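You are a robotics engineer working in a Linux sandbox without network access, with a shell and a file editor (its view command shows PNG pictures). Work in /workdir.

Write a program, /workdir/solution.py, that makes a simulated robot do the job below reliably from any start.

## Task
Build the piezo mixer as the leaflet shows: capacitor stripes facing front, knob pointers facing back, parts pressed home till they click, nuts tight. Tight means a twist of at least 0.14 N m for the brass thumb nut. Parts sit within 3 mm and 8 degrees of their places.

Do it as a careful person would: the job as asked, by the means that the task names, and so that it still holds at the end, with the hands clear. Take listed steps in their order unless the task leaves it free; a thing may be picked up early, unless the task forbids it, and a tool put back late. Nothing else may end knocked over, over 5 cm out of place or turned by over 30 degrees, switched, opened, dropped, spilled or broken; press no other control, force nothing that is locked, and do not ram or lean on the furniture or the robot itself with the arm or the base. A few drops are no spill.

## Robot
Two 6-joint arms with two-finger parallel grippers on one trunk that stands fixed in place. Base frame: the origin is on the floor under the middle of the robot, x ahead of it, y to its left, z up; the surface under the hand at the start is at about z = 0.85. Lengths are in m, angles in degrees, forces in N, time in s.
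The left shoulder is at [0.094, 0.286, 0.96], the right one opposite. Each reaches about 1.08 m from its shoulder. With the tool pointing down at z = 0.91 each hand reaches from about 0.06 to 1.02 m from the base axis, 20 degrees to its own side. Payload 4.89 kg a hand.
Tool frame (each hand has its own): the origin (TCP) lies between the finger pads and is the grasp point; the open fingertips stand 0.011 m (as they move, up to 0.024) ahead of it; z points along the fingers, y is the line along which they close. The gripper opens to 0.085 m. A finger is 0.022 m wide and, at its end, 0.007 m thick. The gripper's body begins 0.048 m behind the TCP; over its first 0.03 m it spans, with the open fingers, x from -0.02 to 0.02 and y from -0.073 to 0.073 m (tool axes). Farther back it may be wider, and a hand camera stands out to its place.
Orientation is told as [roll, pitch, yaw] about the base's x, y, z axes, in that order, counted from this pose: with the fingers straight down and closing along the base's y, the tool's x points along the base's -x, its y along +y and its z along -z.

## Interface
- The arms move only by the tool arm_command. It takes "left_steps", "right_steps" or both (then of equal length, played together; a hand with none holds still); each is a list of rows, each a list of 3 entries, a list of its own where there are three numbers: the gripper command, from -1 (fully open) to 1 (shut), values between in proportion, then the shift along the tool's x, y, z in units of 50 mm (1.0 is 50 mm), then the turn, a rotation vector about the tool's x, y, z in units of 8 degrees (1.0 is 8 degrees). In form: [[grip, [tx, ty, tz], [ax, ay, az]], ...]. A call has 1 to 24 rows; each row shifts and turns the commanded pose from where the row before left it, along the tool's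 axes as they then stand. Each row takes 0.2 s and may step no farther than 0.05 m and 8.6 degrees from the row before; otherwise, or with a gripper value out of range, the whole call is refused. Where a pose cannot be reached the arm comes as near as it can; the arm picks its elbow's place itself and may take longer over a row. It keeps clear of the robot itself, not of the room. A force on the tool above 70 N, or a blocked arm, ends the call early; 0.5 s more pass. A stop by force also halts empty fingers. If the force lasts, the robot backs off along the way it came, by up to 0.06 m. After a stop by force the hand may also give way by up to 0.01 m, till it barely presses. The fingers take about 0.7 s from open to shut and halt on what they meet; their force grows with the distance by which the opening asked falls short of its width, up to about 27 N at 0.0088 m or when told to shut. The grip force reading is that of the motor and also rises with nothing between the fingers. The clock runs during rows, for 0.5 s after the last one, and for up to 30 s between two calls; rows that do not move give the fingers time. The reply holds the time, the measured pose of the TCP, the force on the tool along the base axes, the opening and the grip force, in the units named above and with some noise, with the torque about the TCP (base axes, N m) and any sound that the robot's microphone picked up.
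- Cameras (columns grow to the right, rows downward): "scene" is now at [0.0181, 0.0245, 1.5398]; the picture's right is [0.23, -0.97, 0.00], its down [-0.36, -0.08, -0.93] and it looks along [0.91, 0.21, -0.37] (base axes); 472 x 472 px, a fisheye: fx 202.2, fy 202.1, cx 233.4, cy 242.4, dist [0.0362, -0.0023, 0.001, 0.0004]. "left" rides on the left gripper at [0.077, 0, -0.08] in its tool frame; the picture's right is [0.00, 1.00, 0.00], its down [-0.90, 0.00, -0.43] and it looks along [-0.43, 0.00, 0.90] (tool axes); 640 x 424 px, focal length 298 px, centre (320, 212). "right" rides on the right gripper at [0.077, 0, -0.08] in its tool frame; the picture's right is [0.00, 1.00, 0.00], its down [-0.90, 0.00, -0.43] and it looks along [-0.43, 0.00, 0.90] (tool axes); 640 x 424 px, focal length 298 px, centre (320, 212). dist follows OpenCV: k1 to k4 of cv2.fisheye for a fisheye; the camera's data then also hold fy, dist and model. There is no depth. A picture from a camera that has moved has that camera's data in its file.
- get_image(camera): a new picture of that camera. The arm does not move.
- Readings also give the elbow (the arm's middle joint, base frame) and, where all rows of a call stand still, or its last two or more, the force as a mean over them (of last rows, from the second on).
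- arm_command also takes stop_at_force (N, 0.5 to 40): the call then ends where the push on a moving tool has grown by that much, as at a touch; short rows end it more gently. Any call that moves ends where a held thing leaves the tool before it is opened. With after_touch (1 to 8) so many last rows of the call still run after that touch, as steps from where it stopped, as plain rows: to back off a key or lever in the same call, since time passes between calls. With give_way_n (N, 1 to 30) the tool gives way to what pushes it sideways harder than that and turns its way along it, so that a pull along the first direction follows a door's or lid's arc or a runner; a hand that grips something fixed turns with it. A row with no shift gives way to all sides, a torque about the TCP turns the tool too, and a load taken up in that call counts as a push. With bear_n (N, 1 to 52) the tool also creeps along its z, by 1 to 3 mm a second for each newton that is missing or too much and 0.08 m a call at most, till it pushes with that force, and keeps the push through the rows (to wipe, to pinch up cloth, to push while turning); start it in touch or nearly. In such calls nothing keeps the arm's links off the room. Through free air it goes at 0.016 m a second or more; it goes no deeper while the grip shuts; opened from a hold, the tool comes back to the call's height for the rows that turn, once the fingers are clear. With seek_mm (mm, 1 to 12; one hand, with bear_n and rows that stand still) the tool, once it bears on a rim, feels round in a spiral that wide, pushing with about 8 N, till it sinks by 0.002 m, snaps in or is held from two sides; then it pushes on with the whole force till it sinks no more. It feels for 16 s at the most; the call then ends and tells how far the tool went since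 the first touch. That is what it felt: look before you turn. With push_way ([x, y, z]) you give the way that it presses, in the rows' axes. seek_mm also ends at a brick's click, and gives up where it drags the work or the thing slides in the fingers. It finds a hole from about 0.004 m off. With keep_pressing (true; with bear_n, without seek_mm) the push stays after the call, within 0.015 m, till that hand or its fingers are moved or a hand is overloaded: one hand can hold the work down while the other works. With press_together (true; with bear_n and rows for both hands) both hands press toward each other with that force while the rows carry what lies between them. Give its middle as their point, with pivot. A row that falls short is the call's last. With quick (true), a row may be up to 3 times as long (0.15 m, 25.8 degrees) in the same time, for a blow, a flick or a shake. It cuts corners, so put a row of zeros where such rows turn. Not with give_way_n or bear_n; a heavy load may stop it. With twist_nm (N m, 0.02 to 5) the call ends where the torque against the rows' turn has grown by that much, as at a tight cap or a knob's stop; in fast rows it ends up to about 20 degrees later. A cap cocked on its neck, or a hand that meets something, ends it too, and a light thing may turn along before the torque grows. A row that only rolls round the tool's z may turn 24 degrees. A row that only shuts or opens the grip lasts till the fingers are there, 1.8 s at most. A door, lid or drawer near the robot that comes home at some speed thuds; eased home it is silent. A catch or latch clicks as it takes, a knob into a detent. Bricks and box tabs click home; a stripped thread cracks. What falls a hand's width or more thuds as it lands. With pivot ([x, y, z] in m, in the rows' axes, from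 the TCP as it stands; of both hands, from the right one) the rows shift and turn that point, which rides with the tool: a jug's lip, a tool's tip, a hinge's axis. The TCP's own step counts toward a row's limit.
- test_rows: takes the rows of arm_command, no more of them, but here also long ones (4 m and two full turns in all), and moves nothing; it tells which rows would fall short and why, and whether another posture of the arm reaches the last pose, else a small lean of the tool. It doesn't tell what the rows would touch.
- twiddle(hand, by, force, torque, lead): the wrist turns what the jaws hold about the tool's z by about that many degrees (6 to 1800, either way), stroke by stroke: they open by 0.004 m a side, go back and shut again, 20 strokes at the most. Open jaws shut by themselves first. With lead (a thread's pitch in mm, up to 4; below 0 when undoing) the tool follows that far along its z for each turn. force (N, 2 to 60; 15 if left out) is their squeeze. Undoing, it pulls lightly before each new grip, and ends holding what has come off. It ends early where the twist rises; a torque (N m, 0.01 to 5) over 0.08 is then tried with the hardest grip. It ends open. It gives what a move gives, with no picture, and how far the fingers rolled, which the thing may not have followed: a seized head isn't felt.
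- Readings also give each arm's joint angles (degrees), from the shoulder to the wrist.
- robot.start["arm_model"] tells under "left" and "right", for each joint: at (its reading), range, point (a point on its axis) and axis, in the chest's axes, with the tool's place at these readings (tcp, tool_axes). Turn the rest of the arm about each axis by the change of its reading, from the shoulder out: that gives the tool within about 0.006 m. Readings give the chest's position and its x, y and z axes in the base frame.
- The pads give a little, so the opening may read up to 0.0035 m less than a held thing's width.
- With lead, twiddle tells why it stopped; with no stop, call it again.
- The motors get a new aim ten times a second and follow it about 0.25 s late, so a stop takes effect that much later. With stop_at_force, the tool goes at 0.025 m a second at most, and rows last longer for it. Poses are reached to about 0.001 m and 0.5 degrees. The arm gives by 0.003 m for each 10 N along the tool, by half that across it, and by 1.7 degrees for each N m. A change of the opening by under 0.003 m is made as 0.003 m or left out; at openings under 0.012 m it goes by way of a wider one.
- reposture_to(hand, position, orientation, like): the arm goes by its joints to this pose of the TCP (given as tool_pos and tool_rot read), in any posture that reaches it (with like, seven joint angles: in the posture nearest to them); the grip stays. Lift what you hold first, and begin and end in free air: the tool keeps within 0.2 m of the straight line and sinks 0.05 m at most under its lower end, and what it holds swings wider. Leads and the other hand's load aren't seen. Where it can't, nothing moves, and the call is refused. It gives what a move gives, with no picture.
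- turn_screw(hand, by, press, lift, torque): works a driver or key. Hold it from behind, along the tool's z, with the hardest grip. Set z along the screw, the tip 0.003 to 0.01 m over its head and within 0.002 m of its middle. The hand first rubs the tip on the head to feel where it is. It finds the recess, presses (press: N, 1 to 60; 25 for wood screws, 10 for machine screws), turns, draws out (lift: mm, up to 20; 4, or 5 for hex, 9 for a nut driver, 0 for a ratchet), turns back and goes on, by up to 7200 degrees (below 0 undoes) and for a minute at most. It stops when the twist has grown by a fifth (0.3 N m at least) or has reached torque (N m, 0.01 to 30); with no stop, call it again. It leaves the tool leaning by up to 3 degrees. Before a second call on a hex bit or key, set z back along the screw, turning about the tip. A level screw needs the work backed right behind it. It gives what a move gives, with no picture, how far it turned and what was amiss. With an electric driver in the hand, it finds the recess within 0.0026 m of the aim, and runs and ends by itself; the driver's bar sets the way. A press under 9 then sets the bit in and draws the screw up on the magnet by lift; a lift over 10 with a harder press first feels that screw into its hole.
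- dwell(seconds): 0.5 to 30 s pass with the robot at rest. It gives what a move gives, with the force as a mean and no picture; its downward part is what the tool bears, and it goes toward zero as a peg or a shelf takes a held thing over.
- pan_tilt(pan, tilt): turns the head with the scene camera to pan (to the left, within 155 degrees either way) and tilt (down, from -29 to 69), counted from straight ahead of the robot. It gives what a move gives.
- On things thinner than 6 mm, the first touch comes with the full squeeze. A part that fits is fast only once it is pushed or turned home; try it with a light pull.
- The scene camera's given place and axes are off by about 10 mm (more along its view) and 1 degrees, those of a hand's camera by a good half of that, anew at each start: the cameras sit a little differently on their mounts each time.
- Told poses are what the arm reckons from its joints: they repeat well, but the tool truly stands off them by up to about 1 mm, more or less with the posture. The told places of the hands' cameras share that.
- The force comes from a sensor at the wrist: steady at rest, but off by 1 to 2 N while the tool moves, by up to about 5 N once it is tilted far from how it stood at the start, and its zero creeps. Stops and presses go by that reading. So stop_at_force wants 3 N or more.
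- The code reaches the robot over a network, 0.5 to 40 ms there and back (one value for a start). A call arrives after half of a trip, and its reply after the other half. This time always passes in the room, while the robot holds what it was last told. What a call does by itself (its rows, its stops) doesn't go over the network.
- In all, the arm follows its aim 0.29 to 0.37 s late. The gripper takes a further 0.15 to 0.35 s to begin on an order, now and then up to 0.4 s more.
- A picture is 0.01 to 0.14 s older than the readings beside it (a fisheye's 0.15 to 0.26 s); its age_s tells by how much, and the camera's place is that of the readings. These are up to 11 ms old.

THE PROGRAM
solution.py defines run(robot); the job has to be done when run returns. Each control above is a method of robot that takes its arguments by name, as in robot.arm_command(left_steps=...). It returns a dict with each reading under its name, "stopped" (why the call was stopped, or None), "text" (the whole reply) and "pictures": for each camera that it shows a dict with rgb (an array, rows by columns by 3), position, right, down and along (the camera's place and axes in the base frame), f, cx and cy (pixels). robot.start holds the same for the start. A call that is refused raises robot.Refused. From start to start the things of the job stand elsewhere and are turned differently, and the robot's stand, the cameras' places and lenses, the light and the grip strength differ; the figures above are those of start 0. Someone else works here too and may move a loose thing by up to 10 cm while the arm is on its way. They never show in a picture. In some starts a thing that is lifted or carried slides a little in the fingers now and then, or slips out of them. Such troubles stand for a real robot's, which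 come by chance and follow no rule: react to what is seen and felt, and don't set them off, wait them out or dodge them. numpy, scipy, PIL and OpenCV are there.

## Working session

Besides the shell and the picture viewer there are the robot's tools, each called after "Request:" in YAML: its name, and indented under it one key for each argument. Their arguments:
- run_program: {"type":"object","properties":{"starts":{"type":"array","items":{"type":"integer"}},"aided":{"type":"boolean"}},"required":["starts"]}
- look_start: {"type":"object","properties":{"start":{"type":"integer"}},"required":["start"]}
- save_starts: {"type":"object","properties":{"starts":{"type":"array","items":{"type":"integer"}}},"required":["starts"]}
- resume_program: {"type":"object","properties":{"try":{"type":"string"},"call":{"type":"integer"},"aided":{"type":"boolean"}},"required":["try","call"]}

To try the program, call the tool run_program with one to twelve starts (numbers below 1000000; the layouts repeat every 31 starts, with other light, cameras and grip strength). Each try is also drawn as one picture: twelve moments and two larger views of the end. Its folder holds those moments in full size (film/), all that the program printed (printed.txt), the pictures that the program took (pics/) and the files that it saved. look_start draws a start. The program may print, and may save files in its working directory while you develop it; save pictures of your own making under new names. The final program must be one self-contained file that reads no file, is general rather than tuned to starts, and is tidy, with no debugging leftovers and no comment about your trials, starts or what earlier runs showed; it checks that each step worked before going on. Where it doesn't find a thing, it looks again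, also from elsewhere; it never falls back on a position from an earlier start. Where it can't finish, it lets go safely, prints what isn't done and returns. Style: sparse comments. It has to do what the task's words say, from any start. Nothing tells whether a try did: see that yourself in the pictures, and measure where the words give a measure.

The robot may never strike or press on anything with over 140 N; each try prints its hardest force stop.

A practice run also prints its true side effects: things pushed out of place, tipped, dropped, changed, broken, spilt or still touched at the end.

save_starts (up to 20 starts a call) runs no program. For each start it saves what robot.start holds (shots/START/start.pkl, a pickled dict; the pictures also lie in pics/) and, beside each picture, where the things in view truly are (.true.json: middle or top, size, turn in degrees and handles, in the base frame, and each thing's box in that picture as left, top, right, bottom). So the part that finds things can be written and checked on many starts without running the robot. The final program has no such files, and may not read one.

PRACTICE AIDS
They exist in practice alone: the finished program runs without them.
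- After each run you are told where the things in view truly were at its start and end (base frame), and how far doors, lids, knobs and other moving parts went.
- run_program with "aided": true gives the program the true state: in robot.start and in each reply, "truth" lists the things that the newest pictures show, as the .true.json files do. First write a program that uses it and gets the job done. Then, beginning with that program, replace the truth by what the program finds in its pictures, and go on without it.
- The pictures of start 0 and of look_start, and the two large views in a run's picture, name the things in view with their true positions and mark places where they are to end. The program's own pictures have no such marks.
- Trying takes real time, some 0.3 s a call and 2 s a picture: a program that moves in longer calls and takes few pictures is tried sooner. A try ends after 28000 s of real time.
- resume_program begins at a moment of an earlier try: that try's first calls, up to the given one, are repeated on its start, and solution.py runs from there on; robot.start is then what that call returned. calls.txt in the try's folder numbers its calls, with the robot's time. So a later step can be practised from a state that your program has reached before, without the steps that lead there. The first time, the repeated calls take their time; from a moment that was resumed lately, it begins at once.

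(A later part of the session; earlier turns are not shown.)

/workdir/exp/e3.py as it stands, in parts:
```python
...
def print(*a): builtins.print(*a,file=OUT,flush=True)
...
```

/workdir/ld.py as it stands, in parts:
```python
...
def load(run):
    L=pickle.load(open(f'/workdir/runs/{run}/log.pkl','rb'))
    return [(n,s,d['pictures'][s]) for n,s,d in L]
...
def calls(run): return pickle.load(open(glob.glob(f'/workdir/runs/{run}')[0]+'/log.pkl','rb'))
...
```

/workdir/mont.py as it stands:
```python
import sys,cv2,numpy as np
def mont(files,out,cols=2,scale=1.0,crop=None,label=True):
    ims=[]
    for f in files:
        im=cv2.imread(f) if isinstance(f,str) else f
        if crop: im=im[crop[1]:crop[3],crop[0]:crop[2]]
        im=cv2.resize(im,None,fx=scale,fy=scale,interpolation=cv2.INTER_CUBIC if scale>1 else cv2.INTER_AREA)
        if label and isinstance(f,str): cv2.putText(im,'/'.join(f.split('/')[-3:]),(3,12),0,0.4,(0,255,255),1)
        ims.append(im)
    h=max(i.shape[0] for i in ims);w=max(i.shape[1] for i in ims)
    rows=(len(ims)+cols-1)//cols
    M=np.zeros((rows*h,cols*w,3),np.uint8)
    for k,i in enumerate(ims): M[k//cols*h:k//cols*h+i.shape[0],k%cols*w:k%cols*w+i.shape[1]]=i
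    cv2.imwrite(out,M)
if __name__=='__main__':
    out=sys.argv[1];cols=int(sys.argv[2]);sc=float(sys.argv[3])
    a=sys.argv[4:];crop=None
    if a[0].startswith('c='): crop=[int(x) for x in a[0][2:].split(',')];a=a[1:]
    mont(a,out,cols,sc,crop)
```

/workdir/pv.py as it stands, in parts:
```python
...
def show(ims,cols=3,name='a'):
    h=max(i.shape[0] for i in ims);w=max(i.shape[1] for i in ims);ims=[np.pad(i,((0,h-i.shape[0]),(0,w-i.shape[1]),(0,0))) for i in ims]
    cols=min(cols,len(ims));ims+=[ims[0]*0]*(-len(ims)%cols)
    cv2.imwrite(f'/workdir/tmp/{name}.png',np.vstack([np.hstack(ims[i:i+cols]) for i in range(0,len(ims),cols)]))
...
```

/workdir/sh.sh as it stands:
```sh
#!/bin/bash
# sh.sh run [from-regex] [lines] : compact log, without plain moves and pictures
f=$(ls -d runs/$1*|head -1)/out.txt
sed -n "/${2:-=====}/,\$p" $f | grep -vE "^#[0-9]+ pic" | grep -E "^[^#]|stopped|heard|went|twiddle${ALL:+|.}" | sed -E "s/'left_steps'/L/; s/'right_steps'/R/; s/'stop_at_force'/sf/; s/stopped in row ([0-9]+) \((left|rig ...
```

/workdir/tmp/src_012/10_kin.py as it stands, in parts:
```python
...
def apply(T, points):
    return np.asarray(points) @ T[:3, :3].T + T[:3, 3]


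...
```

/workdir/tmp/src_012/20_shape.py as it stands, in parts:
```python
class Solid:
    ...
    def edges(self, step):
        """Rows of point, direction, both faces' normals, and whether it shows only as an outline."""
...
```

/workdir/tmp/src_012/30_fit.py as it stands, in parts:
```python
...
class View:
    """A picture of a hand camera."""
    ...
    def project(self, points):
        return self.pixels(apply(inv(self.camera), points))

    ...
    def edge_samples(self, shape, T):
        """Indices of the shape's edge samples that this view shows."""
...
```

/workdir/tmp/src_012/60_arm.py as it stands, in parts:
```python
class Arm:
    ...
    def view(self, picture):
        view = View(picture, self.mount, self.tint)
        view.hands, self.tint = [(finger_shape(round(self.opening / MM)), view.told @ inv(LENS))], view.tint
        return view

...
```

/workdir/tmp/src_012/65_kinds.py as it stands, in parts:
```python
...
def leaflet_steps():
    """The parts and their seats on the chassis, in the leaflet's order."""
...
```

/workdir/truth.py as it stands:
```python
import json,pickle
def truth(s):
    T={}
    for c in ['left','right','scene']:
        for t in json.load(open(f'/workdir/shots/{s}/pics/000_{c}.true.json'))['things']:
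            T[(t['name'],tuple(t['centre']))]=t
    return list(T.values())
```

```bash
cd /workdir && cat src/50_room* src/15_colour* | cut -c1-200
```

```text
@functools.cache
def hand_points(opening_mm, shut_mm):
    """Points on the fingertips and on the rest of the hand, in the tool frame."""
    solids = finger_solids(opening_mm * MM, shut_mm * MM)
    tips, rest = Shape(solids[:4], 3, 4), Shape(solids[4:] + body_solids(), 8, 9)
    return [np.float32(np.concatenate([s.points, s.edges[:, :3], *s.corners])) for s in (tips, rest)]


def arm_points(side, q):
    """Points along the middle of the arm's links."""
    tool, corner = chain(side, q)
    top, elbow, fore, fore_end, knee, wrist = np.moveaxis(corner, 1, 0)
    z, inward = tool[:, :3, 2], unit(knee - fore_end)
    links = ((top, elbow, 5), (fore - 0.035 * inward, fore_end, 10), (fore_end - 0.02 * inward, knee + 0.03 * inward, 5),
             (knee, wrist + 0.3 * (wrist - knee), 4), (wrist - 0.03 * z, wrist + 0.11 * z, 4))
    return np.concatenate([np.linspace(a, b, count, axis=1) for a, b, count in links], 1)


class Relief:
    """The heights of everything on the table in cells of 1 mm, and the wall on the left."""

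    CORNER, CELLS = np.array([0.1, -0.6]), (1280, 1440)

    def __init__(self, placed, wall):
        self.wall = wall
        height = np.full(self.CELLS, TABLE, np.float32)
        for corners in sorted((apply(T, c) for shape, T in placed for c in shape.corners), key=lambda c: c[:, 2].max()):
            outline = np.rint(hull((corners[:, :2] - self.CORNER)[:, ::-1] / MM - 0.5)).astype(np.int32)
            cv2.fillConvexPoly(height, outline, max(TABLE, corners[:, 2].max()))
        self.maps = {0: (height, 1)}

    def widened(self, mm):
        if mm not in self.maps:
            cell = 1 if mm < 6 else 2 if mm < 20 else 8
            coarse = cv2.dilate(self.maps[0][0], np.ones((cell, cell), np.uint8), anchor=(0, 0))[::cell, ::cell]
            self.maps[mm] = cv2.dilate(coarse, disc(round(mm / cell))), cell
        return self.maps[mm]

    def under(self, points, mm):
        height, cell = self.widened(mm)
        i, j = (np.clip(((points[..., k] - self.CORNER[k]) / (cell * MM)).astype(np.int32), 0, height.shape[k] - 1)
                for k in (0, 1))
        return height[i, j]

    def above(self, poses, points, mm):
        """For each pose: how far the points stay above all that lies within mm to their side."""
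        poses = np.float32(poses).reshape(-1, 4, 4)
        world = points @ poses[:, :3, :3].transpose(0, 2, 1) + poses[:, None, :3, 3]
        clear = (world[..., 2] - self.under(world, mm)).min(1)
        return np.where(world[..., 1].max(1) < self.wall - 5 * MM, clear, -1)

    def arm_clear(self, side, q):
        points = arm_points(side, q)
        return ((points[..., 2] - 0.055 > self.under(points, 48)) & (points[..., 1] < self.wall - 0.055)).all(1)

    def room_for(self, tools, opening, shut):
        """0 where the hand doesn't fit at a tool pose, 1 where it just fits, 2 where it has room to spare."""
        tips, rest = hand_points(round(opening / MM), round(shut / MM))
        fits = (self.above(tools, tips, 2) > 0.5 * MM) & (self.above(tools, rest, 6) > 3 * MM)
        room = fits.astype(int)
        if fits.any():
            room[fits] += (self.above(tools[fits], tips, 5) > 0.5 * MM) & (self.above(tools[fits], rest, 12) > 7 * MM)
        return room

    def headroom(self, tools, opening, load=None):
        """How far hand and load stay above what they might brush on their way."""
        points = np.concatenate(hand_points(5 * math.ceil(opening / MM / 5 - 0.1), 5 * math.floor(opening / MM / 5)))[::2]
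        return self.above(tools, points if load is None else np.r_[points, np.float32(load)], 12)

    def transit(self, side, start, goal, opening, load=None):
        """Tool poses from one set of joint angles to another, lifted over what lies between."""
        t = np.linspace(0, 1, 61)[:, None]
        ease, bump = np.clip(1.3 * t - 0.15, 0, 1), np.clip(np.minimum(t, 1 - t) / 0.2, 0, 1)
        needed = np.minimum(15 * MM, self.headroom(chain(side, [start, goal])[0], opening, load).min() - 3 * MM)
        for lift, swing in ((0, 0), (3, 0), (6, 0), (6, 8), (10, 0), (15, 0), (15, 12), (25, 0), (25, 20)):
            q = start + (ease if lift else t) * (goal - start) + bump * (swing * SIDE[side], -lift, 0, -lift, 0, 0)
            tools = chain(side, q)[0]
            if ((q > JOINT_LOW - 4).all() and self.arm_clear(side, q[4:-4]).all()
                    and self.headroom(tools[2:-2], opening, load).min() > needed):
                return thinned(tools)
        return None


def thinned(tools):
    """Few poses that follow the same way, each within one row of the last."""
    kept = [tools[0]]
    for tool, following in zip(tools[1:], tools[2:]):
        distance, angle = gap_between(kept[-1], following)
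        if distance > 0.045 or angle > 8.2:
            kept += line(kept[-1], tool, 0.046, 8.3)
    return kept[1:] + line(kept[-1], tools[-1], 0.046, 8.3)


# Colours relative to the mat's: redness, blueness and log brightness, then the lower triangle of their spread.
PAINTS = {
    "mat": (-0.001, 0.001, 0.005, 0.015, 0, 0.013, 0.002, 0.004, 0.132),
    "pad": (0.136, 0.002, -0.569, 0.023, -0.002, 0.017, 0.219, 0.114, 0.422),
    "paper": (0.159, -0.007, 0.686, 0.013, -0.002, 0.013, 0, 0.003, 0.155),
    "black": (0.095, -0.01, -0.617, 0.071, 0.002, 0.035, 0.217, 0.017, 0.356),
    "board": (-0.145, -0.14, -0.489, 0.099, 0.03, 0.024, 0.108, -0.02, 0.256),
    "red": (0.535, -0.017, 0.037, 0.068, -0.003, 0.014, 0.004, 0.004, 0.157),
    "yellow": (0.271, -0.22, 0.427, 0.028, -0.029, 0.026, 0.027, 0.016, 0.161),
    "green": (-0.154, -0.185, -0.172, 0.047, 0.024, 0.023, 0.064, -0.022, 0.154),
    "blue": (-0.036, 0.214, -0.041, 0.031, -0.019, 0.029, 0.067, 0.026, 0.154),
    "white": (0.16, -0.018, 0.58, 0.024, 0.001, 0.022, 0.085, 0.062, 0.3),
    "steel": (0.083, -0.014, -0.089, 0.064, 0.004, 0.024, 0.303, 0.047, 0.271),
    "brass": (0.25, -0.156, -0.026, 0.064, -0.015, 0.03, 0.16, 0.076, 0.195),
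    "teal": (-0.118, -0.002, -0.46, 0.072, 0.003, 0.029, 0.161, 0.244, 0.394),
    "purple": (0.214, 0.102, -0.056, 0.049, 0.025, 0.064, -0.108, -0.168, 0.223),
    "pin": (0.12, -0.015, 0.35, 0.05, 0, 0.02, 0.15, 0, 0.3),
    "lid": (0.15, -0.025, 0.1, 0.035, 0.01, 0.025, 0.1, 0, 0.25),
    "orange": (0.417, -0.128, 0.285, 0.043, -0.02, 0.015, 0.049, -0.005, 0.151),
    "grey": (0.159, -0.007, 0.686, 0.013, -0.002, 0.013, 0, 0.003, 0.155),
    "cream": (0.196, -0.065, 0.805, 0.015, -0.004, 0.014, 0.005, 0.005, 0.16),
    "contacts": (0.151, -0.112, -0.17, 0.06, -0.02, 0.024, 0.089, 0.001, 0.194),
    "pink": (0.31, 0.031, 0.476, 0.016, 0, 0.012, -0.024, -0.012, 0.184),
}
PAINT = {name: index for index, name in enumerate(PAINTS)}
BIN_LOW, BIN_STEP, BINS = np.float32([-0.7, -0.7, -2.4]), np.float32([0.0175, 0.0175, 0.15]), (96, 80, 28)


def likelihoods():
    """Log likelihoods of colour codes: for each paint, and for a pixel that probably shows that paint."""
    centres = BIN_LOW + BIN_STEP * (np.indices(BINS, np.float32).reshape(3, -1).T + 0.5)
    rows = []
    for numbers in PAINTS.values():
        root = np.zeros((3, 3))
        root[np.tril_indices(3)] = numbers[3:]
        distance = (((centres - numbers[:3]) @ np.linalg.inv(root).T) ** 2).sum(1)
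        rows.append(0.075 / root.diagonal().prod() * (1 + distance / 4) ** -3.5)
    rows = np.float32(rows)
    other = 0.1 * rows.mean(0) + 0.02
    return np.log(rows + 0.5 * other), np.log(0.8 * rows + other)


LIKELIHOOD, GROUND = likelihoods()


def disc(radius):
    return cv2.getStructuringElement(cv2.MORPH_ELLIPSE, (2 * radius + 1, 2 * radius + 1))


def mat_tint(rgb):
    """The mat's colour, with green as 1, in a picture that shows much of it."""
    rgb = rgb[rgb[..., 1] > 35] + 1
    ratio = rgb / rgb[:, 1:2]
    ratio = ratio[(np.abs(np.log(ratio) - (-0.5, 0, 0)) < 0.27).all(1)]
    return np.median(ratio, 0) if len(ratio) > 1000 else np.float32([0.6, 1, 1])


def colour_features(rgb, tint):
    """Each pixel's colour relative to that of the mat around it."""
    rgb = cv2.GaussianBlur(rgb, (0, 0), 0.6) / np.float32(tint)
    total = rgb.sum(2) + 25
    chroma, level = (rgb[..., ::2] - rgb[..., 1:2]) / total[..., None], np.log(total)
    mat = cv2.erode(np.float32(np.abs(chroma).max(2) < 0.04), disc(2))
    small = cv2.resize(np.dstack([mat * level, mat]), None, fx=0.125, fy=0.125, interpolation=cv2.INTER_AREA)
    near = cv2.GaussianBlur(small, (0, 0), 4) + 0.05 * cv2.GaussianBlur(small, (0, 0), 16)
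    near += 0.01 * small.mean((0, 1)) + np.float32([1e-4 * level.mean(), 1e-4])
    return np.dstack([chroma, level - cv2.resize(near[..., 0] / near[..., 1], level.shape[::-1])])


def colour_codes(rgb, tint):
    bins = ((colour_features(rgb, tint) - BIN_LOW) / BIN_STEP).astype(np.int32)
    return np.ravel_multi_index(np.moveaxis(bins, 2, 0), BINS, mode="clip").astype(np.int32)
```

```bash
cd /workdir && W=170 bash sh.sh 012_start8 ===== 200 | grep -vE "^found" | head -90
```

```text
===== cap cpu 64
plan cap True [('left', (0.0), ([0 , 0 , 29.3, 0 , 0 , -10 ]))]
 track cap [1.7 0.8 0 0 0 -1.5] f0.76 l1.17 1868 E[-2.5 -0.6 0 ] tilt 0/0 yaw 1.6
 track cap [0.5 0.1 0 0 0 -0.4] f0.72 l1.25 3003 E[-2 -0.5 0 ] tilt 0/0 yaw 1.2
 held cap [-0.4 -0.2 -0.1 0 0 0 ] f0.55 l1.09 E[-1.6 0.1 0 ] tilt 0/0 yaw 1.1
 held cap [-0.1 -0.1 0 0 0 0 ] f0.54 l-0.99 E[-1.5 -0.2 0.1] tilt 0/0 yaw 0.8
 track chassis [-2.8 -3.2 0 0 0 -0.1] f0.52 l1.66 98408 E[-1.6 -0.5 0 ] tilt 0/0 yaw -0.2
 held cap [0.1 -0.2 0 0 0 0 ] f0.54 l-0.21 E[-1.7 -0.5 0.1] tilt 0/0 yaw 0.8
 track chassis [0.7 -0.1 0 0 0 0 ] f0.46 l1.65 164768 E[-0.9 -0.6 0 ] tilt 0/0 yaw -0.2
#31 t69.0 {L: 6, sf: 5} p[0.7703, 0.2671, 0.9125] F[-0.2, 0.2, 1.1] w22.0 g43.8 STOP@4
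 touched [0.2 0.5 8.9 0.1 -0.3 0 ]
#32 t79.2 {L: 6, 'bear_n': 27, 'seek_mm': 4} p[0.768, 0.2651, 0.9052] F[-2.8, -0.2, 4.3] w22.0 g44.1 went: [-0.0018, -0.0019, -0.0067] heard: snap SANK
 pressed True [-1.5 -0.9 1.6 1.3 -1.4 0.4] E[-1.9 0.1 -0.1] tilt 2/1 yaw 1.2
 seated cap [-1.6 -1.6 0 0 0 -0.9] f0.55 l-0.91 2115 E[-1.7 -0.4 -1.7] tilt 0/0 yaw -1.1
 track chassis [-1.9 -1 0 0 0 -0.4] f0.52 l1.62 105739 E[-1.8 -0.7 0 ] tilt 0/0 yaw -0.5
===== module cpu 68
plan module False [('left', (2.1), ([-8.4, 0.3, -11.8, 5 , -0.2, 8.7]))]
 track module [5.7 5.3 0 0 0 -0.2] f0.53 l1.90 2647 E[0.2 2.7 -0.4] tilt 180/0 yaw 0.0
 track module [1.3 2.8 0 0 0 0.2] f0.50 l1.88 3885 E[1.4 5.5 -0.4] tilt 180/0 yaw 0.3
plan module False [('left', (2.8), ([-9.6, 0.3, -11.5, 5.7, -0.2, 8.2]))]
 track module [-1.5 -2.2 0 0 0 -0.3] f0.52 l1.91 3256 E[0 3.3 -0.4] tilt 180/0 yaw -0.1
 track module [1.9 2.8 0 0 0 0.1] f0.49 l1.87 3862 E[1.9 6.1 -0.3] tilt 180/0 yaw 0.0
#52 t116.4 {L: 13, sf: 4} p[0.4313, 0.0976, 0.8805] F[0.5, -0.5, 1.7] w28.0 g44.0 STOP@9
plan module True [('left', (0.1), ([0 , 0 , 26.4, 0 , 0 , -10 ]))]
 track module [0.8 0.3 0 0 0 0.1] f0.88 l1.95 2057 E[-2.4 -1.2 -0.3] tilt 0/0 yaw -0.2
 track module [0 -0.1 0 0 0 0 ] f0.87 l1.95 3561 E[-2.3 -1.3 -0.4] tilt 0/0 yaw -0.1
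 held module [-0.5 0 0 0 0.1 0 ] f0.65 l1.85 E[-1.9 0.1 -0.3] tilt 0/0 yaw 0.0
 held module [0.3 0.1 0 0 0 0 ] f0.60 l1.70 E[-1.9 0.2 -0.5] tilt 0/1 yaw -0.6
 SLID module [-1.2 -0.2 2.4 0 -0.2 0 ] f0.67 l1.92 E[-0.5 -0.1 -2.8] tilt 1/1 yaw -0.6
 track chassis [0.3 0.4 0 0 0 -0.1] f0.52 l1.53 101596 E[-1.5 -0.3 0 ] tilt 0/0 yaw -0.6
 held module [-0.4 -0.1 -0.1 0 0 0 ] f0.50 l1.86 E[-0.3 0.1 -2.6] tilt 0/0 yaw -0.5
 track chassis [1 0 0 0 0 0.1] f0.48 l1.48 135199 E[-0.5 -0.2 0 ] tilt 0/0 yaw -0.5
#73 t140.9 {L: 6, sf: 5} p[0.7286, 0.1919, 0.9082] F[-0.4, -0.6, 1.0] w28.0 g43.7 STOP@5
 touched [0.3 -0.1 5.5 0 0 0.1]
#74 t149.2 {L: 6, 'bear_n': 27, 'seek_mm': 4} p[0.7288, 0.1914, 0.9029] F[-3.9, -0.5, 1.7] w28.0 g43.8 went: [0.0004, -0.0005, -0.0052] heard: snap SANK
 pressed True [0.3 -0.5 0.2 0.1 0.6 0.2] E[-0.9 0.1 -1.9] tilt 1/1 yaw -0.3
 seated module [-0.4 -0.6 0 0 0 -0.4] f0.69 l1.87 2429 E[-1.6 0.1 -2 ] tilt 0/1 yaw -0.9
 track chassis [-1 -0.7 0 0 0 -0.1] f0.52 l1.56 106928 E[-1.5 0.1 0 ] tilt 0/0 yaw -0.6
===== red card cpu 71
plan red card False [('left', (3.9), ([-21.5, 0 , 22.4, 8.7, 0 , -5 ]))]
 track red card [1.7 0.2 0 0 0 -1.8] f0.58 l1.46 4141 E[-3.4 -1.6 -0.2] tilt 90/90 yaw -0.4
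 track red card [-0.1 0.2 0 0 0 0.2] f0.54 l1.28 5754 E[-3.4 -1.4 -0.2] tilt 90/90 yaw -0.2
 held red card [0.3 -0.1 0 0 0 0 ] f0.44 l1.09 E[-3.7 -1 -0.4] tilt 90/90 yaw -85.6
 SLID red card [-0.3 -0.1 1.3 0 3.2 0 ] f0.52 l1.21 E[-2.5 -0.9 -0.6] tilt 87/90 yaw -85.6
 held red card [-0.4 0 0 0 0 0 ] f0.42 l1.06 E[-1 1.6 0.5] tilt 90/90 yaw -18.7
 SLID red card [0.1 0 1.4 0 3.1 0 ] f0.52 l1.28 E[-0.8 1.3 -0.5] tilt 87/90 yaw -18.7
#90 t174.7 {L: 3, sf: 6} p[0.4326, 0.0436, 0.9336] F[0.3, -0.7, 0.9] w14.0 g1.5 the held thing left the tool
plan red card True [('right', (0.7), ([-19.1, 0 , 15 , 10 , 0 , 0 ])), ('left', (6.6), ([0 , 0 , 36.5, 0 , 0 , -10 ]))]
 track red card [1.8 2 0 0 0 3.6] f0.59 l1.73 2848 E[-0.3 2.3 -0.2] tilt 90/90 yaw 1.8
 track red card [-0.3 -0.5 0 0 0 -2.3] f0.59 l1.73 5005 E[-0.5 2.2 -0.2] tilt 90/90 yaw -0.5
 held red card [0.3 0 0 0 0 0 ] f0.45 l1.34 E[-1.3 1.1 -0.2] tilt 90/90 yaw 65.1
 held red card [0.2 -0.1 0 0 0 0 ] f0.52 l1.44 E[-0.2 1.1 0.9] tilt 45/45 yaw -0.5
 offered [-1.1 -0.4 -0.4 -0.1 0 0.1] f0.45 l0.74 E[-1.3 0.7 0.5] tilt 45/45 yaw -0.4
 offered [-1.2 -0.6 -0.6 0 0 0 ] f0.46 l0.83 E[-2.5 0.1 -0.1] tilt 45/45 yaw -0.4
 held red card [-0.3 0.1 0 0 0 0 ] f0.38 l0.86 E[-2.2 0.1 0 ] tilt 45/45 yaw -0.7
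 held red card [0 -0.3 0 0 0 -0.1] f0.43 l0.43 E[-1.9 -0.6 -0.2] tilt 0/1 yaw -0.4
 track chassis [-0.7 -0.8 0 0 0 0.1] f0.54 l1.46 82496 E[-2.2 -0.7 0 ] tilt 0/0 yaw -0.5
 held red card [-0.1 0.1 0 0 0 0 ] f0.43 l0.60 E[-2.6 -0.2 0.2] tilt 0/0 yaw -0.4
 track chassis [1 0.5 0 0 0 -0.1] f0.50 l1.32 109988 E[-1.2 -0.2 0 ] tilt 0/0 yaw -0.6
#127 t231.0 {L: 5, sf: 5} p[0.7191, 0.352, 0.9211] F[-0.4, 0.2, 0.9] w12.0 g43.1 STOP@3
 touched [0.6 -0.8 7.7 0.2 -0.4 0.3]
#128 t236.9 {L: 6, 'bear_n': 27, 'seek_mm': 4} p[0.7172, 0.3529, 0.9141] F[-3.8, -0.2, 2.2] w12.0 g44.1 went: [-0.0019, 0.0011, -0.0068] heard: snap SANK
 pressed True [-1.2 0.1 0.7 0.3 -0.5 0.3] E[-2.6 -0.1 -0.4] tilt 1/0 yaw -0.3
 seated red card [-0.7 0 0 0 0 0.5] f0.49 l0.58 2442 E[-2.1 -0.2 -1.1] tilt 0/0 yaw -0.1
 track chassis [-0.6 -0.7 0 0 0 0.1] f0.50 l1.41 97379 E[-1.8 -0.9 0 ] tilt 0/0 yaw -0.5
===== yellow card cpu 76
plan yellow card False [('left', (0.6), ([-19.1, 0 , 15 , 10 , 0 , 0 ]))]
 track yellow card [2.4 0.9 0 0 0 -0.1] f0.60 l1.54 2894 E[-3 -1 -0.2] tilt 90/90 yaw -0.2
 track yellow card [0.7 0.1 0 0 0 0 ] f0.57 l1.52 5382 E[-2.3 -0.9 -0.2] tilt 90/90 yaw -0.2
 held yellow card [-0.2 0.1 0 0 0 0 ] f0.55 l1.34 E[-1.1 1 -0.2] tilt 90/90 yaw 45.8
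 held yellow card [-0.5 0.1 -0.1 0 0 0 ] f0.47 l1.10 E[-0.6 0.9 -0.1] tilt 90/90 yaw -48.9
#145 t264.7 {L: 13, sf: 4} p[0.4368, 0.035, 0.8749] F[-0.5, 0.0, 1.6] w40.0 g43.3 STOP@9
plan yellow card True [('right', (0.6), ([-19.1, 0 , 15 , 10 , 0 , 0 ])), ('left', (6.6), ([0 , 0 , 36.5, 0 , 0 , -10 ]))]
 track yellow card [2.2 1.9 0 0 0 0.6] f0.64 l1.81 2836 E[-0.3 2.8 -0.2] tilt 90/90 yaw 0.4
 track yellow card [-0.2 0.2 0 0 0 -0.3] f0.60 l1.66 5014 E[-0.4 3 -0.2] tilt 90/90 yaw 0.1
 held yellow card [-0.1 -0.3 0 0 0 0 ] f0.50 l1.51 E[-0.8 2.4 -0.2] tilt 90/90 yaw 29.2
 held yellow card [0.5 -0.2 0.1 0 0 0 ] f0.59 l1.42 E[0.8 1.4 0.9] tilt 45/45 yaw -0.9
 offered [-2.4 -1.3 -0.6 0 0 0 ] f0.51 l0.79 E[-2.6 0.2 0.3] tilt 45/45 yaw -0.8
 offered [0 0 -0.1 0 0 0 ] f0.48 l0.87 E[-2.6 0.1 0.2] tilt 45/45 yaw -0.8
 held yellow card [-0.1 0.3 0 0 0 0.1] f0.36 l0.69 E[-2.5 0.5 -0.2] tilt 45/45 yaw 0.1
 SLID yellow card [-0.8 0.3 1.7 0 3.1 0.1] f0.48 l0.79 E[-1.2 -0.7 -1.4] tilt 45/45 yaw 0.1
 held yellow card [0.1 -0.5 0 0 0 -0.1] f0.43 l0.48 E[-1.1 0.1 -1.4] tilt 0/3 yaw -0.5
 track chassis [-0.2 0 0 0 0 -0.1] f0.54 l1.48 85885 E[-2 -0.9 0 ] tilt 0/0 yaw -0.6
 held yellow card [-0.3 -0.2 0 0 0 0 ] f0.45 l0.71 E[-1.1 -0.1 -1.3] tilt 0/3 yaw -0.4
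 track chassis [1 0.2 0 0 0 0 ] f0.45 l1.30 132400 E[-1 -0.8 0 ] tilt 0/0 yaw -0.6
#182 t320.8 {L: 5, sf: 5} p[0.7157, 0.3173, 0.9199] F[0.5, 0.0, 0.2] w12.0 g43.7 STOP@5
 touched [0.4 0.5 4.6 -0.2 0.1 0.2]
#183 t327.4 {L: 6, 'bear_n': 27, 'seek_mm': 4} p[0.7153, 0.3174, 0.9154] F[-3.6, -0.8, 3.5] w12.0 g43.8 went: [-0.0002, 0.0001, -0.0044] heard: snap SANK
 pressed True [-0.8 0.5 0 -0.4 1.2 0.2] E[-1.1 -0.2 -1.1] tilt 1/2 yaw 0.6
 seated yellow card [-1.4 0.7 0 0 0 0.1] f0.45 l0.58 2438 E[-1.9 -0.1 -1.1] tilt 0/2 yaw 0.5
```

```bash
cd /workdir && cat ld.py pv.py
```

```text
import pickle,numpy as np,cv2
def load(run):
    L=pickle.load(open(f'/workdir/runs/{run}/log.pkl','rb'))
    return [(n,s,d['pictures'][s]) for n,s,d in L]
def bgr(p): return np.ascontiguousarray(p['rgb'][:,:,::-1])
import glob
def calls(run): return pickle.load(open(glob.glob(f'/workdir/runs/{run}')[0]+'/log.pkl','rb'))
def pics(run):
    """list of (call number, side, picture, last readings, truth)"""
    out=[];last=None
    for n,(name,k,r) in enumerate(calls(run)):
        if 'left_tool_pos' in r: last=r
        if name in('get_image','start'):
            for s,p in r['pictures'].items():
                if s!='scene': out.append((n,s,p,last,r.get('truth')))
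    return out
"pv.py run n[:x0,y0,x1,y1] ... : montage of a run's pictures by call number"
from dev import *
def show(ims,cols=3,name='a'):
    h=max(i.shape[0] for i in ims);w=max(i.shape[1] for i in ims);ims=[np.pad(i,((0,h-i.shape[0]),(0,w-i.shape[1]),(0,0))) for i in ims]
    cols=min(cols,len(ims));ims+=[ims[0]*0]*(-len(ims)%cols)
    cv2.imwrite(f'/workdir/tmp/{name}.png',np.vstack([np.hstack(ims[i:i+cols]) for i in range(0,len(ims),cols)]))
if __name__=='__main__':
    P={n:p for n,s,p,_,_ in pics(sys.argv[1])};ims=[]
    for a in sys.argv[2:]:
        n,*c=a.split(':');im=bgr(P[int(n)])
        if c: x0,y0,x1,y1=(200,100,440,300) if c[0]=='c' else map(int,c[0].split(','));im=im[y0:y1,x0:x1]
        im=cv2.resize(im,None,fx=420/im.shape[1],fy=420/im.shape[1],interpolation=cv2.INTER_CUBIC if c else cv2.INTER_AREA);cv2.putText(im,n,(3,14),0,.5,(255,255,255));ims.append(im)
    show(ims)
```

```bash
cd /workdir && W=150 bash sh.sh 012_start5 "===== red knob" 200 | head -50; grep -n "pic" runs/012_start5/out.txt | tail -22 | tr '\n' ' '
```

```text
===== red knob cpu 73
plan red knob True [('left', (0.1), ([0 , 0 , 27.4, 0 , 0 , -10 ]))]
 track red knob [-3.3 -2.8 0 0 0 -32.2] f0.73 l1.86 823 E[-0.8 0.5 0.2] tilt 0/0 yaw -4.6
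plan red knob True [('left', (0.1), ([0 , 0 , 27.4, 0 , 0 , -10 ]))]
 track red knob [0.5 -1 0 0 0 1.6] f0.76 l1.88 817 E[-0.3 -0.5 0.2] tilt 0/0 yaw -3.0
 track red knob [-0.5 1.4 0 0 0 -4.9] f0.67 l1.82 1506 E[-0.7 0.9 0.2] tilt 0/0 yaw -7.9
 held red knob [0 -0.5 0 0 0 0 ] f0.53 l1.36 E[-0.7 0.9 0.2] tilt 0/0 yaw -7.9
 SLID red knob [1.2 -0.8 -1.3 0 0.2 0.3] f0.63 l1.22 E[-1.8 1.6 1.5] tilt 0/0 yaw -8.2
 held red knob [0.2 0.2 0 0 0 0 ] f0.51 l0.64 E[-1.9 1.7 1.1] tilt 0/0 yaw -8.0
 SLID red knob [-2.6 0.2 2.9 0 -1.8 4.2] f0.68 l0.79 E[-0.3 -0.3 -1.7] tilt 2/0 yaw -12.2
 track chassis [-2.5 -1.7 0 0 0 -0.2] f0.63 l1.87 50992 E[-0.5 -1.2 0 ] tilt 0/0 yaw -0.2
 held red knob [-0.1 -0.3 0 0 0 0 ] f0.69 l0.94 E[-0.6 -0.2 -1.2] tilt 0/1 yaw -12.2
 track chassis [-0.1 -0.1 0 0 0 0 ] f0.57 l1.87 49426 E[-0.7 -1.3 0 ] tilt 0/0 yaw -0.1
#171 t369.5 {L: 8, sf: 5} p[0.5171, 0.206, 0.9415] F[0.4, 0.3, 0.8] w19.5 g26.0 STOP@8
 touched [-0.2 0.1 1.6 0.2 0.5 -0.1]
#172 t372.2 {L: 10, 'bear_n': 20.992} p[0.5171, 0.2055, 0.9379] F[-2.9, 1.5, 19.4] w19.1 g25.3 heard: snap
 pressed True [-0.1 -0.4 -2 0.2 0.2 -0.1] E[0.3 -0.7 -4 ] tilt 0/0 yaw -6.2
 seated red knob [0.3 -0.2 0 0 0 1.1] f0.71 l1.21 1552 E[0.7 -0.6 -2 ] tilt 0/0 yaw -5.0
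 track chassis [0.1 -0.3 0 0 0 -0.1] f0.61 l1.81 66791 E[-0.5 -1.6 0 ] tilt 0/0 yaw -0.2
===== black knob cpu 77
plan black knob True [('right', (1.8), ([2.1, 2.5, 28.6, -1.1, -1.3, -9.8]))]
 track black knob [0.3 -1.7 0 0 0 -5.2] f0.78 l1.93 1632 E[1.9 1.7 0.2] tilt 0/0 yaw 0.1
 track black knob [-0.2 0 0 0 0 0.9] f0.76 l1.92 2803 E[1.7 1.6 0.2] tilt 0/0 yaw 1.0
 held black knob [0.3 0.4 0 0 0 0 ] f0.64 l1.87 E[1.5 1.3 0.1] tilt 0/0 yaw 0.1
 SLID black knob [1.6 0.7 -1.4 0.2 0.6 0.9] f0.77 l1.85 E[0 1.6 1.3] tilt 1/0 yaw -0.7
 held black knob [-0.1 -0.1 0 0 0 0 ] f0.32 l1.37 E[0.3 -0.5 0.9] tilt 0/1 yaw -0.3
 track chassis [0.9 3.7 0 0 0 0.4] f0.52 l1.86 111504 E[0.3 2.1 0 ] tilt 0/0 yaw 0.2
 held black knob [0.6 -0.5 0.1 0 0 0 ] f0.47 l1.27 E[1.5 0.5 0.7] tilt 0/1 yaw -0.9
 SLID black knob [1 -1.2 0.3 33.3 0 176 ] f0.65 l1.45 E[1.5 0.9 0.4] tilt 1/1 yaw 180.0
 track chassis [-0.1 -0.1 0 0 0 -0.1] f0.56 l1.87 122356 E[0.2 2 0 ] tilt 0/0 yaw 0.1
#197 t414.1 {R: 8, sf: 5} p[0.617, 0.0924, 0.9531] F[0.9, 0.5, 2.2] w28.1 g26.2 STOP@6
 touched [-0.9 3 13.8 -1 -1.3 -148.6]
#198 t420.3 {R: 6, 'bear_n': 21.073999999999998, 'seek_mm': 4} p[0.6184, 0.0884, 0.9378] F[1.7, 0.2, 2.8] w28.1 g26.0 went: [0.0012, -0.0041, -0.0152]
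 pressed True [0.5 -0.9 -1.5 -0.9 -1.1 -148.5] E[1.2 1 -3.5] tilt 1/0 yaw 178.6
 seated black knob [-1 -1.3 0 0 0 0.5] f0.59 l0.98 3028 E[0 0.8 -2 ] tilt 0/0 yaw -32.4
 track chassis [-2.1 -1.2 0 0 0 0 ] f0.56 l1.73 142567 E[-1.9 0.8 0 ] tilt 0/0 yaw 0.1
93:#53 pic left r0.9 97:#55 pic left r0.9 150:#97 pic left r1.0 157:#100 pic right r1.0 160:#102 pic right r1.3 165:#106 pic right r0.8 169:#109 pic right r0.9 175:#112 pic right r0.9 226:#152 pic right r1.0 233:#155 pic left r1.1 237:#157 pic left r1.0 240:#159 pic left r1.2 245:#163 pic left r0.9 250:#166 pic left r0.9 256:#169 pic left r0.9 267:#176 pic left r0.9 274:#179 pic right r0.9 277:#181 pic right r0.9 282:#185 pic right r0.9 288:#189 pic right r0.9 293:#192 pic right r0.9 307:#201 pic right r0.9 
```

```bash
cd /workdir && export OMP_NUM_THREADS=1 PYTHONPATH=/workdir:$PYTHONPATH && python pv.py 012_start5 159:250,130,390,250 163:250,130,390,250 166:250,130,390,250 169:250,130,390,250 181:250,130,390,250 185:250,130,390,250 189:250,130,390,250 192:250,130,390,250 201:220,170,420,340
```

```text
(no output)
```

View /workdir/tmp/a.png

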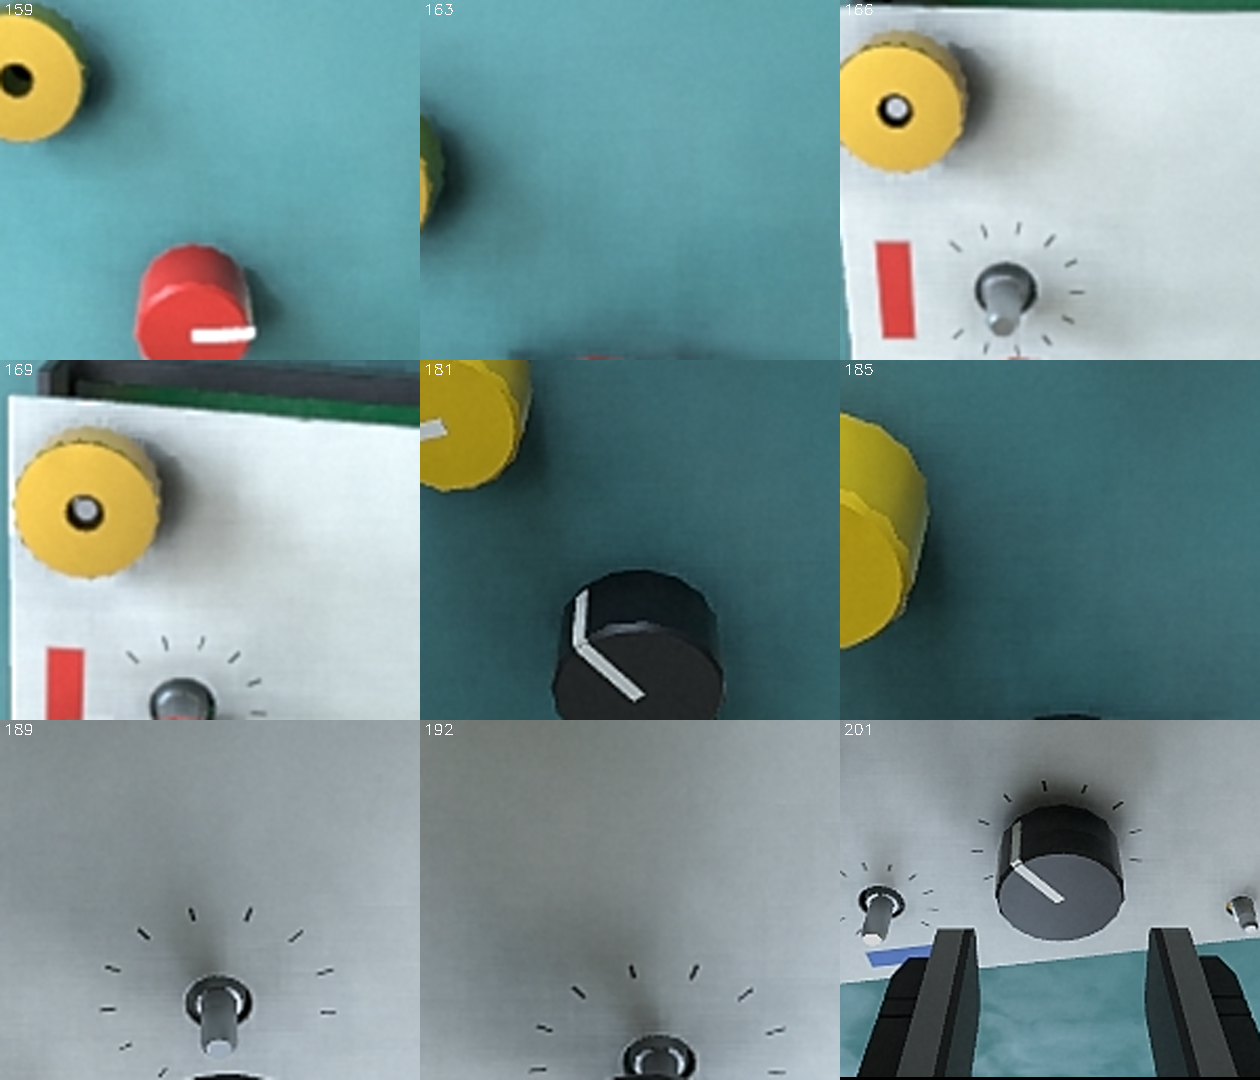

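```bash
cd /workdir && cat > rec.py <<'EOF'
"replay of recorded Bench calls"
from dev import *
from pv import show
import dev
class _U(pickle.Unpickler):
    def persistent_load(s,n): return globals()[n] if n!='robot' else None
_K={k.name:k for k,_ in leaflet_steps()}
def records(run,fresh=True):
    d=glob.glob(f'/workdir/runs/{run}')[0]
    R=_U(open(d+'/recs.pkl','rb')).load();C=calls(run)
    out=[]
    for n,name,b,args,truth in R:
        def full(a):
            if isinstance(a,tuple) and a and a[0]=='view':
                v=View(C[a[1]][2]['pictures'][a[2]],a[3],a[4]);v.hands=a[5];v.n=a[1];v.side=a[2];return v
            return [full(x) for x in a] if isinstance(a,list) else a
        if fresh:
            for t in b.things:
                if t.name in _K: t.form=_K[t.name].form
        out.append((n,name,b,(lambda args=args,full=full:[full(a) for a in args]),truth,args[0].name if isinstance(args[0],Thing) else None))
    return out
def truth_of(truth,thing,T=None):
    T=thing.pose if T is None else T
    c=[t for t in truth if all(w in t['name'] for w in thing.name.split())]
    return min(c,key=lambda t:np.linalg.norm(t['centre']-apply(T,thing.form.middle))) if c else None
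def yaw_err(T,t,period=360):
    v=-T[:3,2] if t['tilt']>60 else T[:3,0]
    return (np.degrees(np.arctan2(v[1],v[0]))-t['yaw']+period/2)%period-period/2
def crop(view,shape,T,size=300,dots=True,margin=8,gain=1):
    px=view.project(apply(T,shape.outer));c=(px.min(0)+px.max(0))/2;h=np.ptp(px,axis=0).max()/2+margin;s=size/2/h
    M=np.array([[s,0,size/2-.5-s*c[0]],[0,s,size/2-.5-s*c[1]]])
    im=cv2.warpAffine(np.clip(view.rgb[:,:,::-1]*gain,0,255).astype('u1'),M,(size,size),flags=cv2.INTER_CUBIC)
    if dots:
        idx=view.edge_samples(shape,T)
        for u,v in view.project(apply(T,shape.edges[idx,:3]))@M[:,:2].T+M[:,2]: cv2.circle(im,(int(round(u)),int(round(v))),1,(255,0,255),-1)
    cv2.putText(im,str(view.n),(3,14),0,.5,(255,255,255))
    return im
if __name__=='__main__':
    ims=[]
    for run in sys.argv[2:]:
      for n,name,b,args,truth,tn in records(run):
        if tn and sys.argv[1] in tn:
            a=args();t=a[0];v=a[1] if name=='track_held' else a[1][0]
            try: getattr(b,name)(*a)
            except Trouble as e: print(n,e)
            if t.pose is not None: ims.append(crop(v,t.form.shape,t.pose))
    show(ims[:20],5)
EOF
export OMP_NUM_THREADS=1 PYTHONPATH=/workdir:$PYTHONPATH && python rec.py knob 012_start5 012_start4; python -c "
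from truth import truth
import collections
c=collections.Counter()
for s in range(31):
    for t in truth(s) if isinstance(truth(s),list) else truth(s).values():
        c[(t['name'],round(t['tilt']/10)*10,tuple(round(x*1000) for x in t['size']))]+=1
for k in sorted(c): print(k,c[k])
"
```

```text
('block battery', 0, (48, 26, 17)) 30
('blue channel card', 90, (12, 40, 36)) 31
('blue level knob', 0, (20, 19, 16)) 3
('brass thumb nut', 0, (21, 20, 10)) 122
('green channel card', 90, (12, 40, 36)) 29
('green level knob', 0, (20, 19, 16)) 8
('mixer chassis', 0, (260, 150, 74)) 31
('mixer panel', 0, (260, 150, 21)) 31
('orange output module', 0, (28, 28, 24)) 29
('orange output module', 10, (28, 28, 24)) 1
('purple capacitor', 0, (22, 22, 32)) 53
('purple capacitor', 90, (22, 22, 32)) 7
('red channel card', 90, (12, 40, 36)) 30
('red level knob', 0, (20, 19, 16)) 30
('yellow channel card', 40, (12, 40, 36)) 1
('yellow channel card', 80, (12, 40, 36)) 1
('yellow channel card', 90, (12, 40, 36)) 26
('yellow channel card', 110, (12, 40, 36)) 2
('yellow level knob', 0, (20, 19, 16)) 31
```

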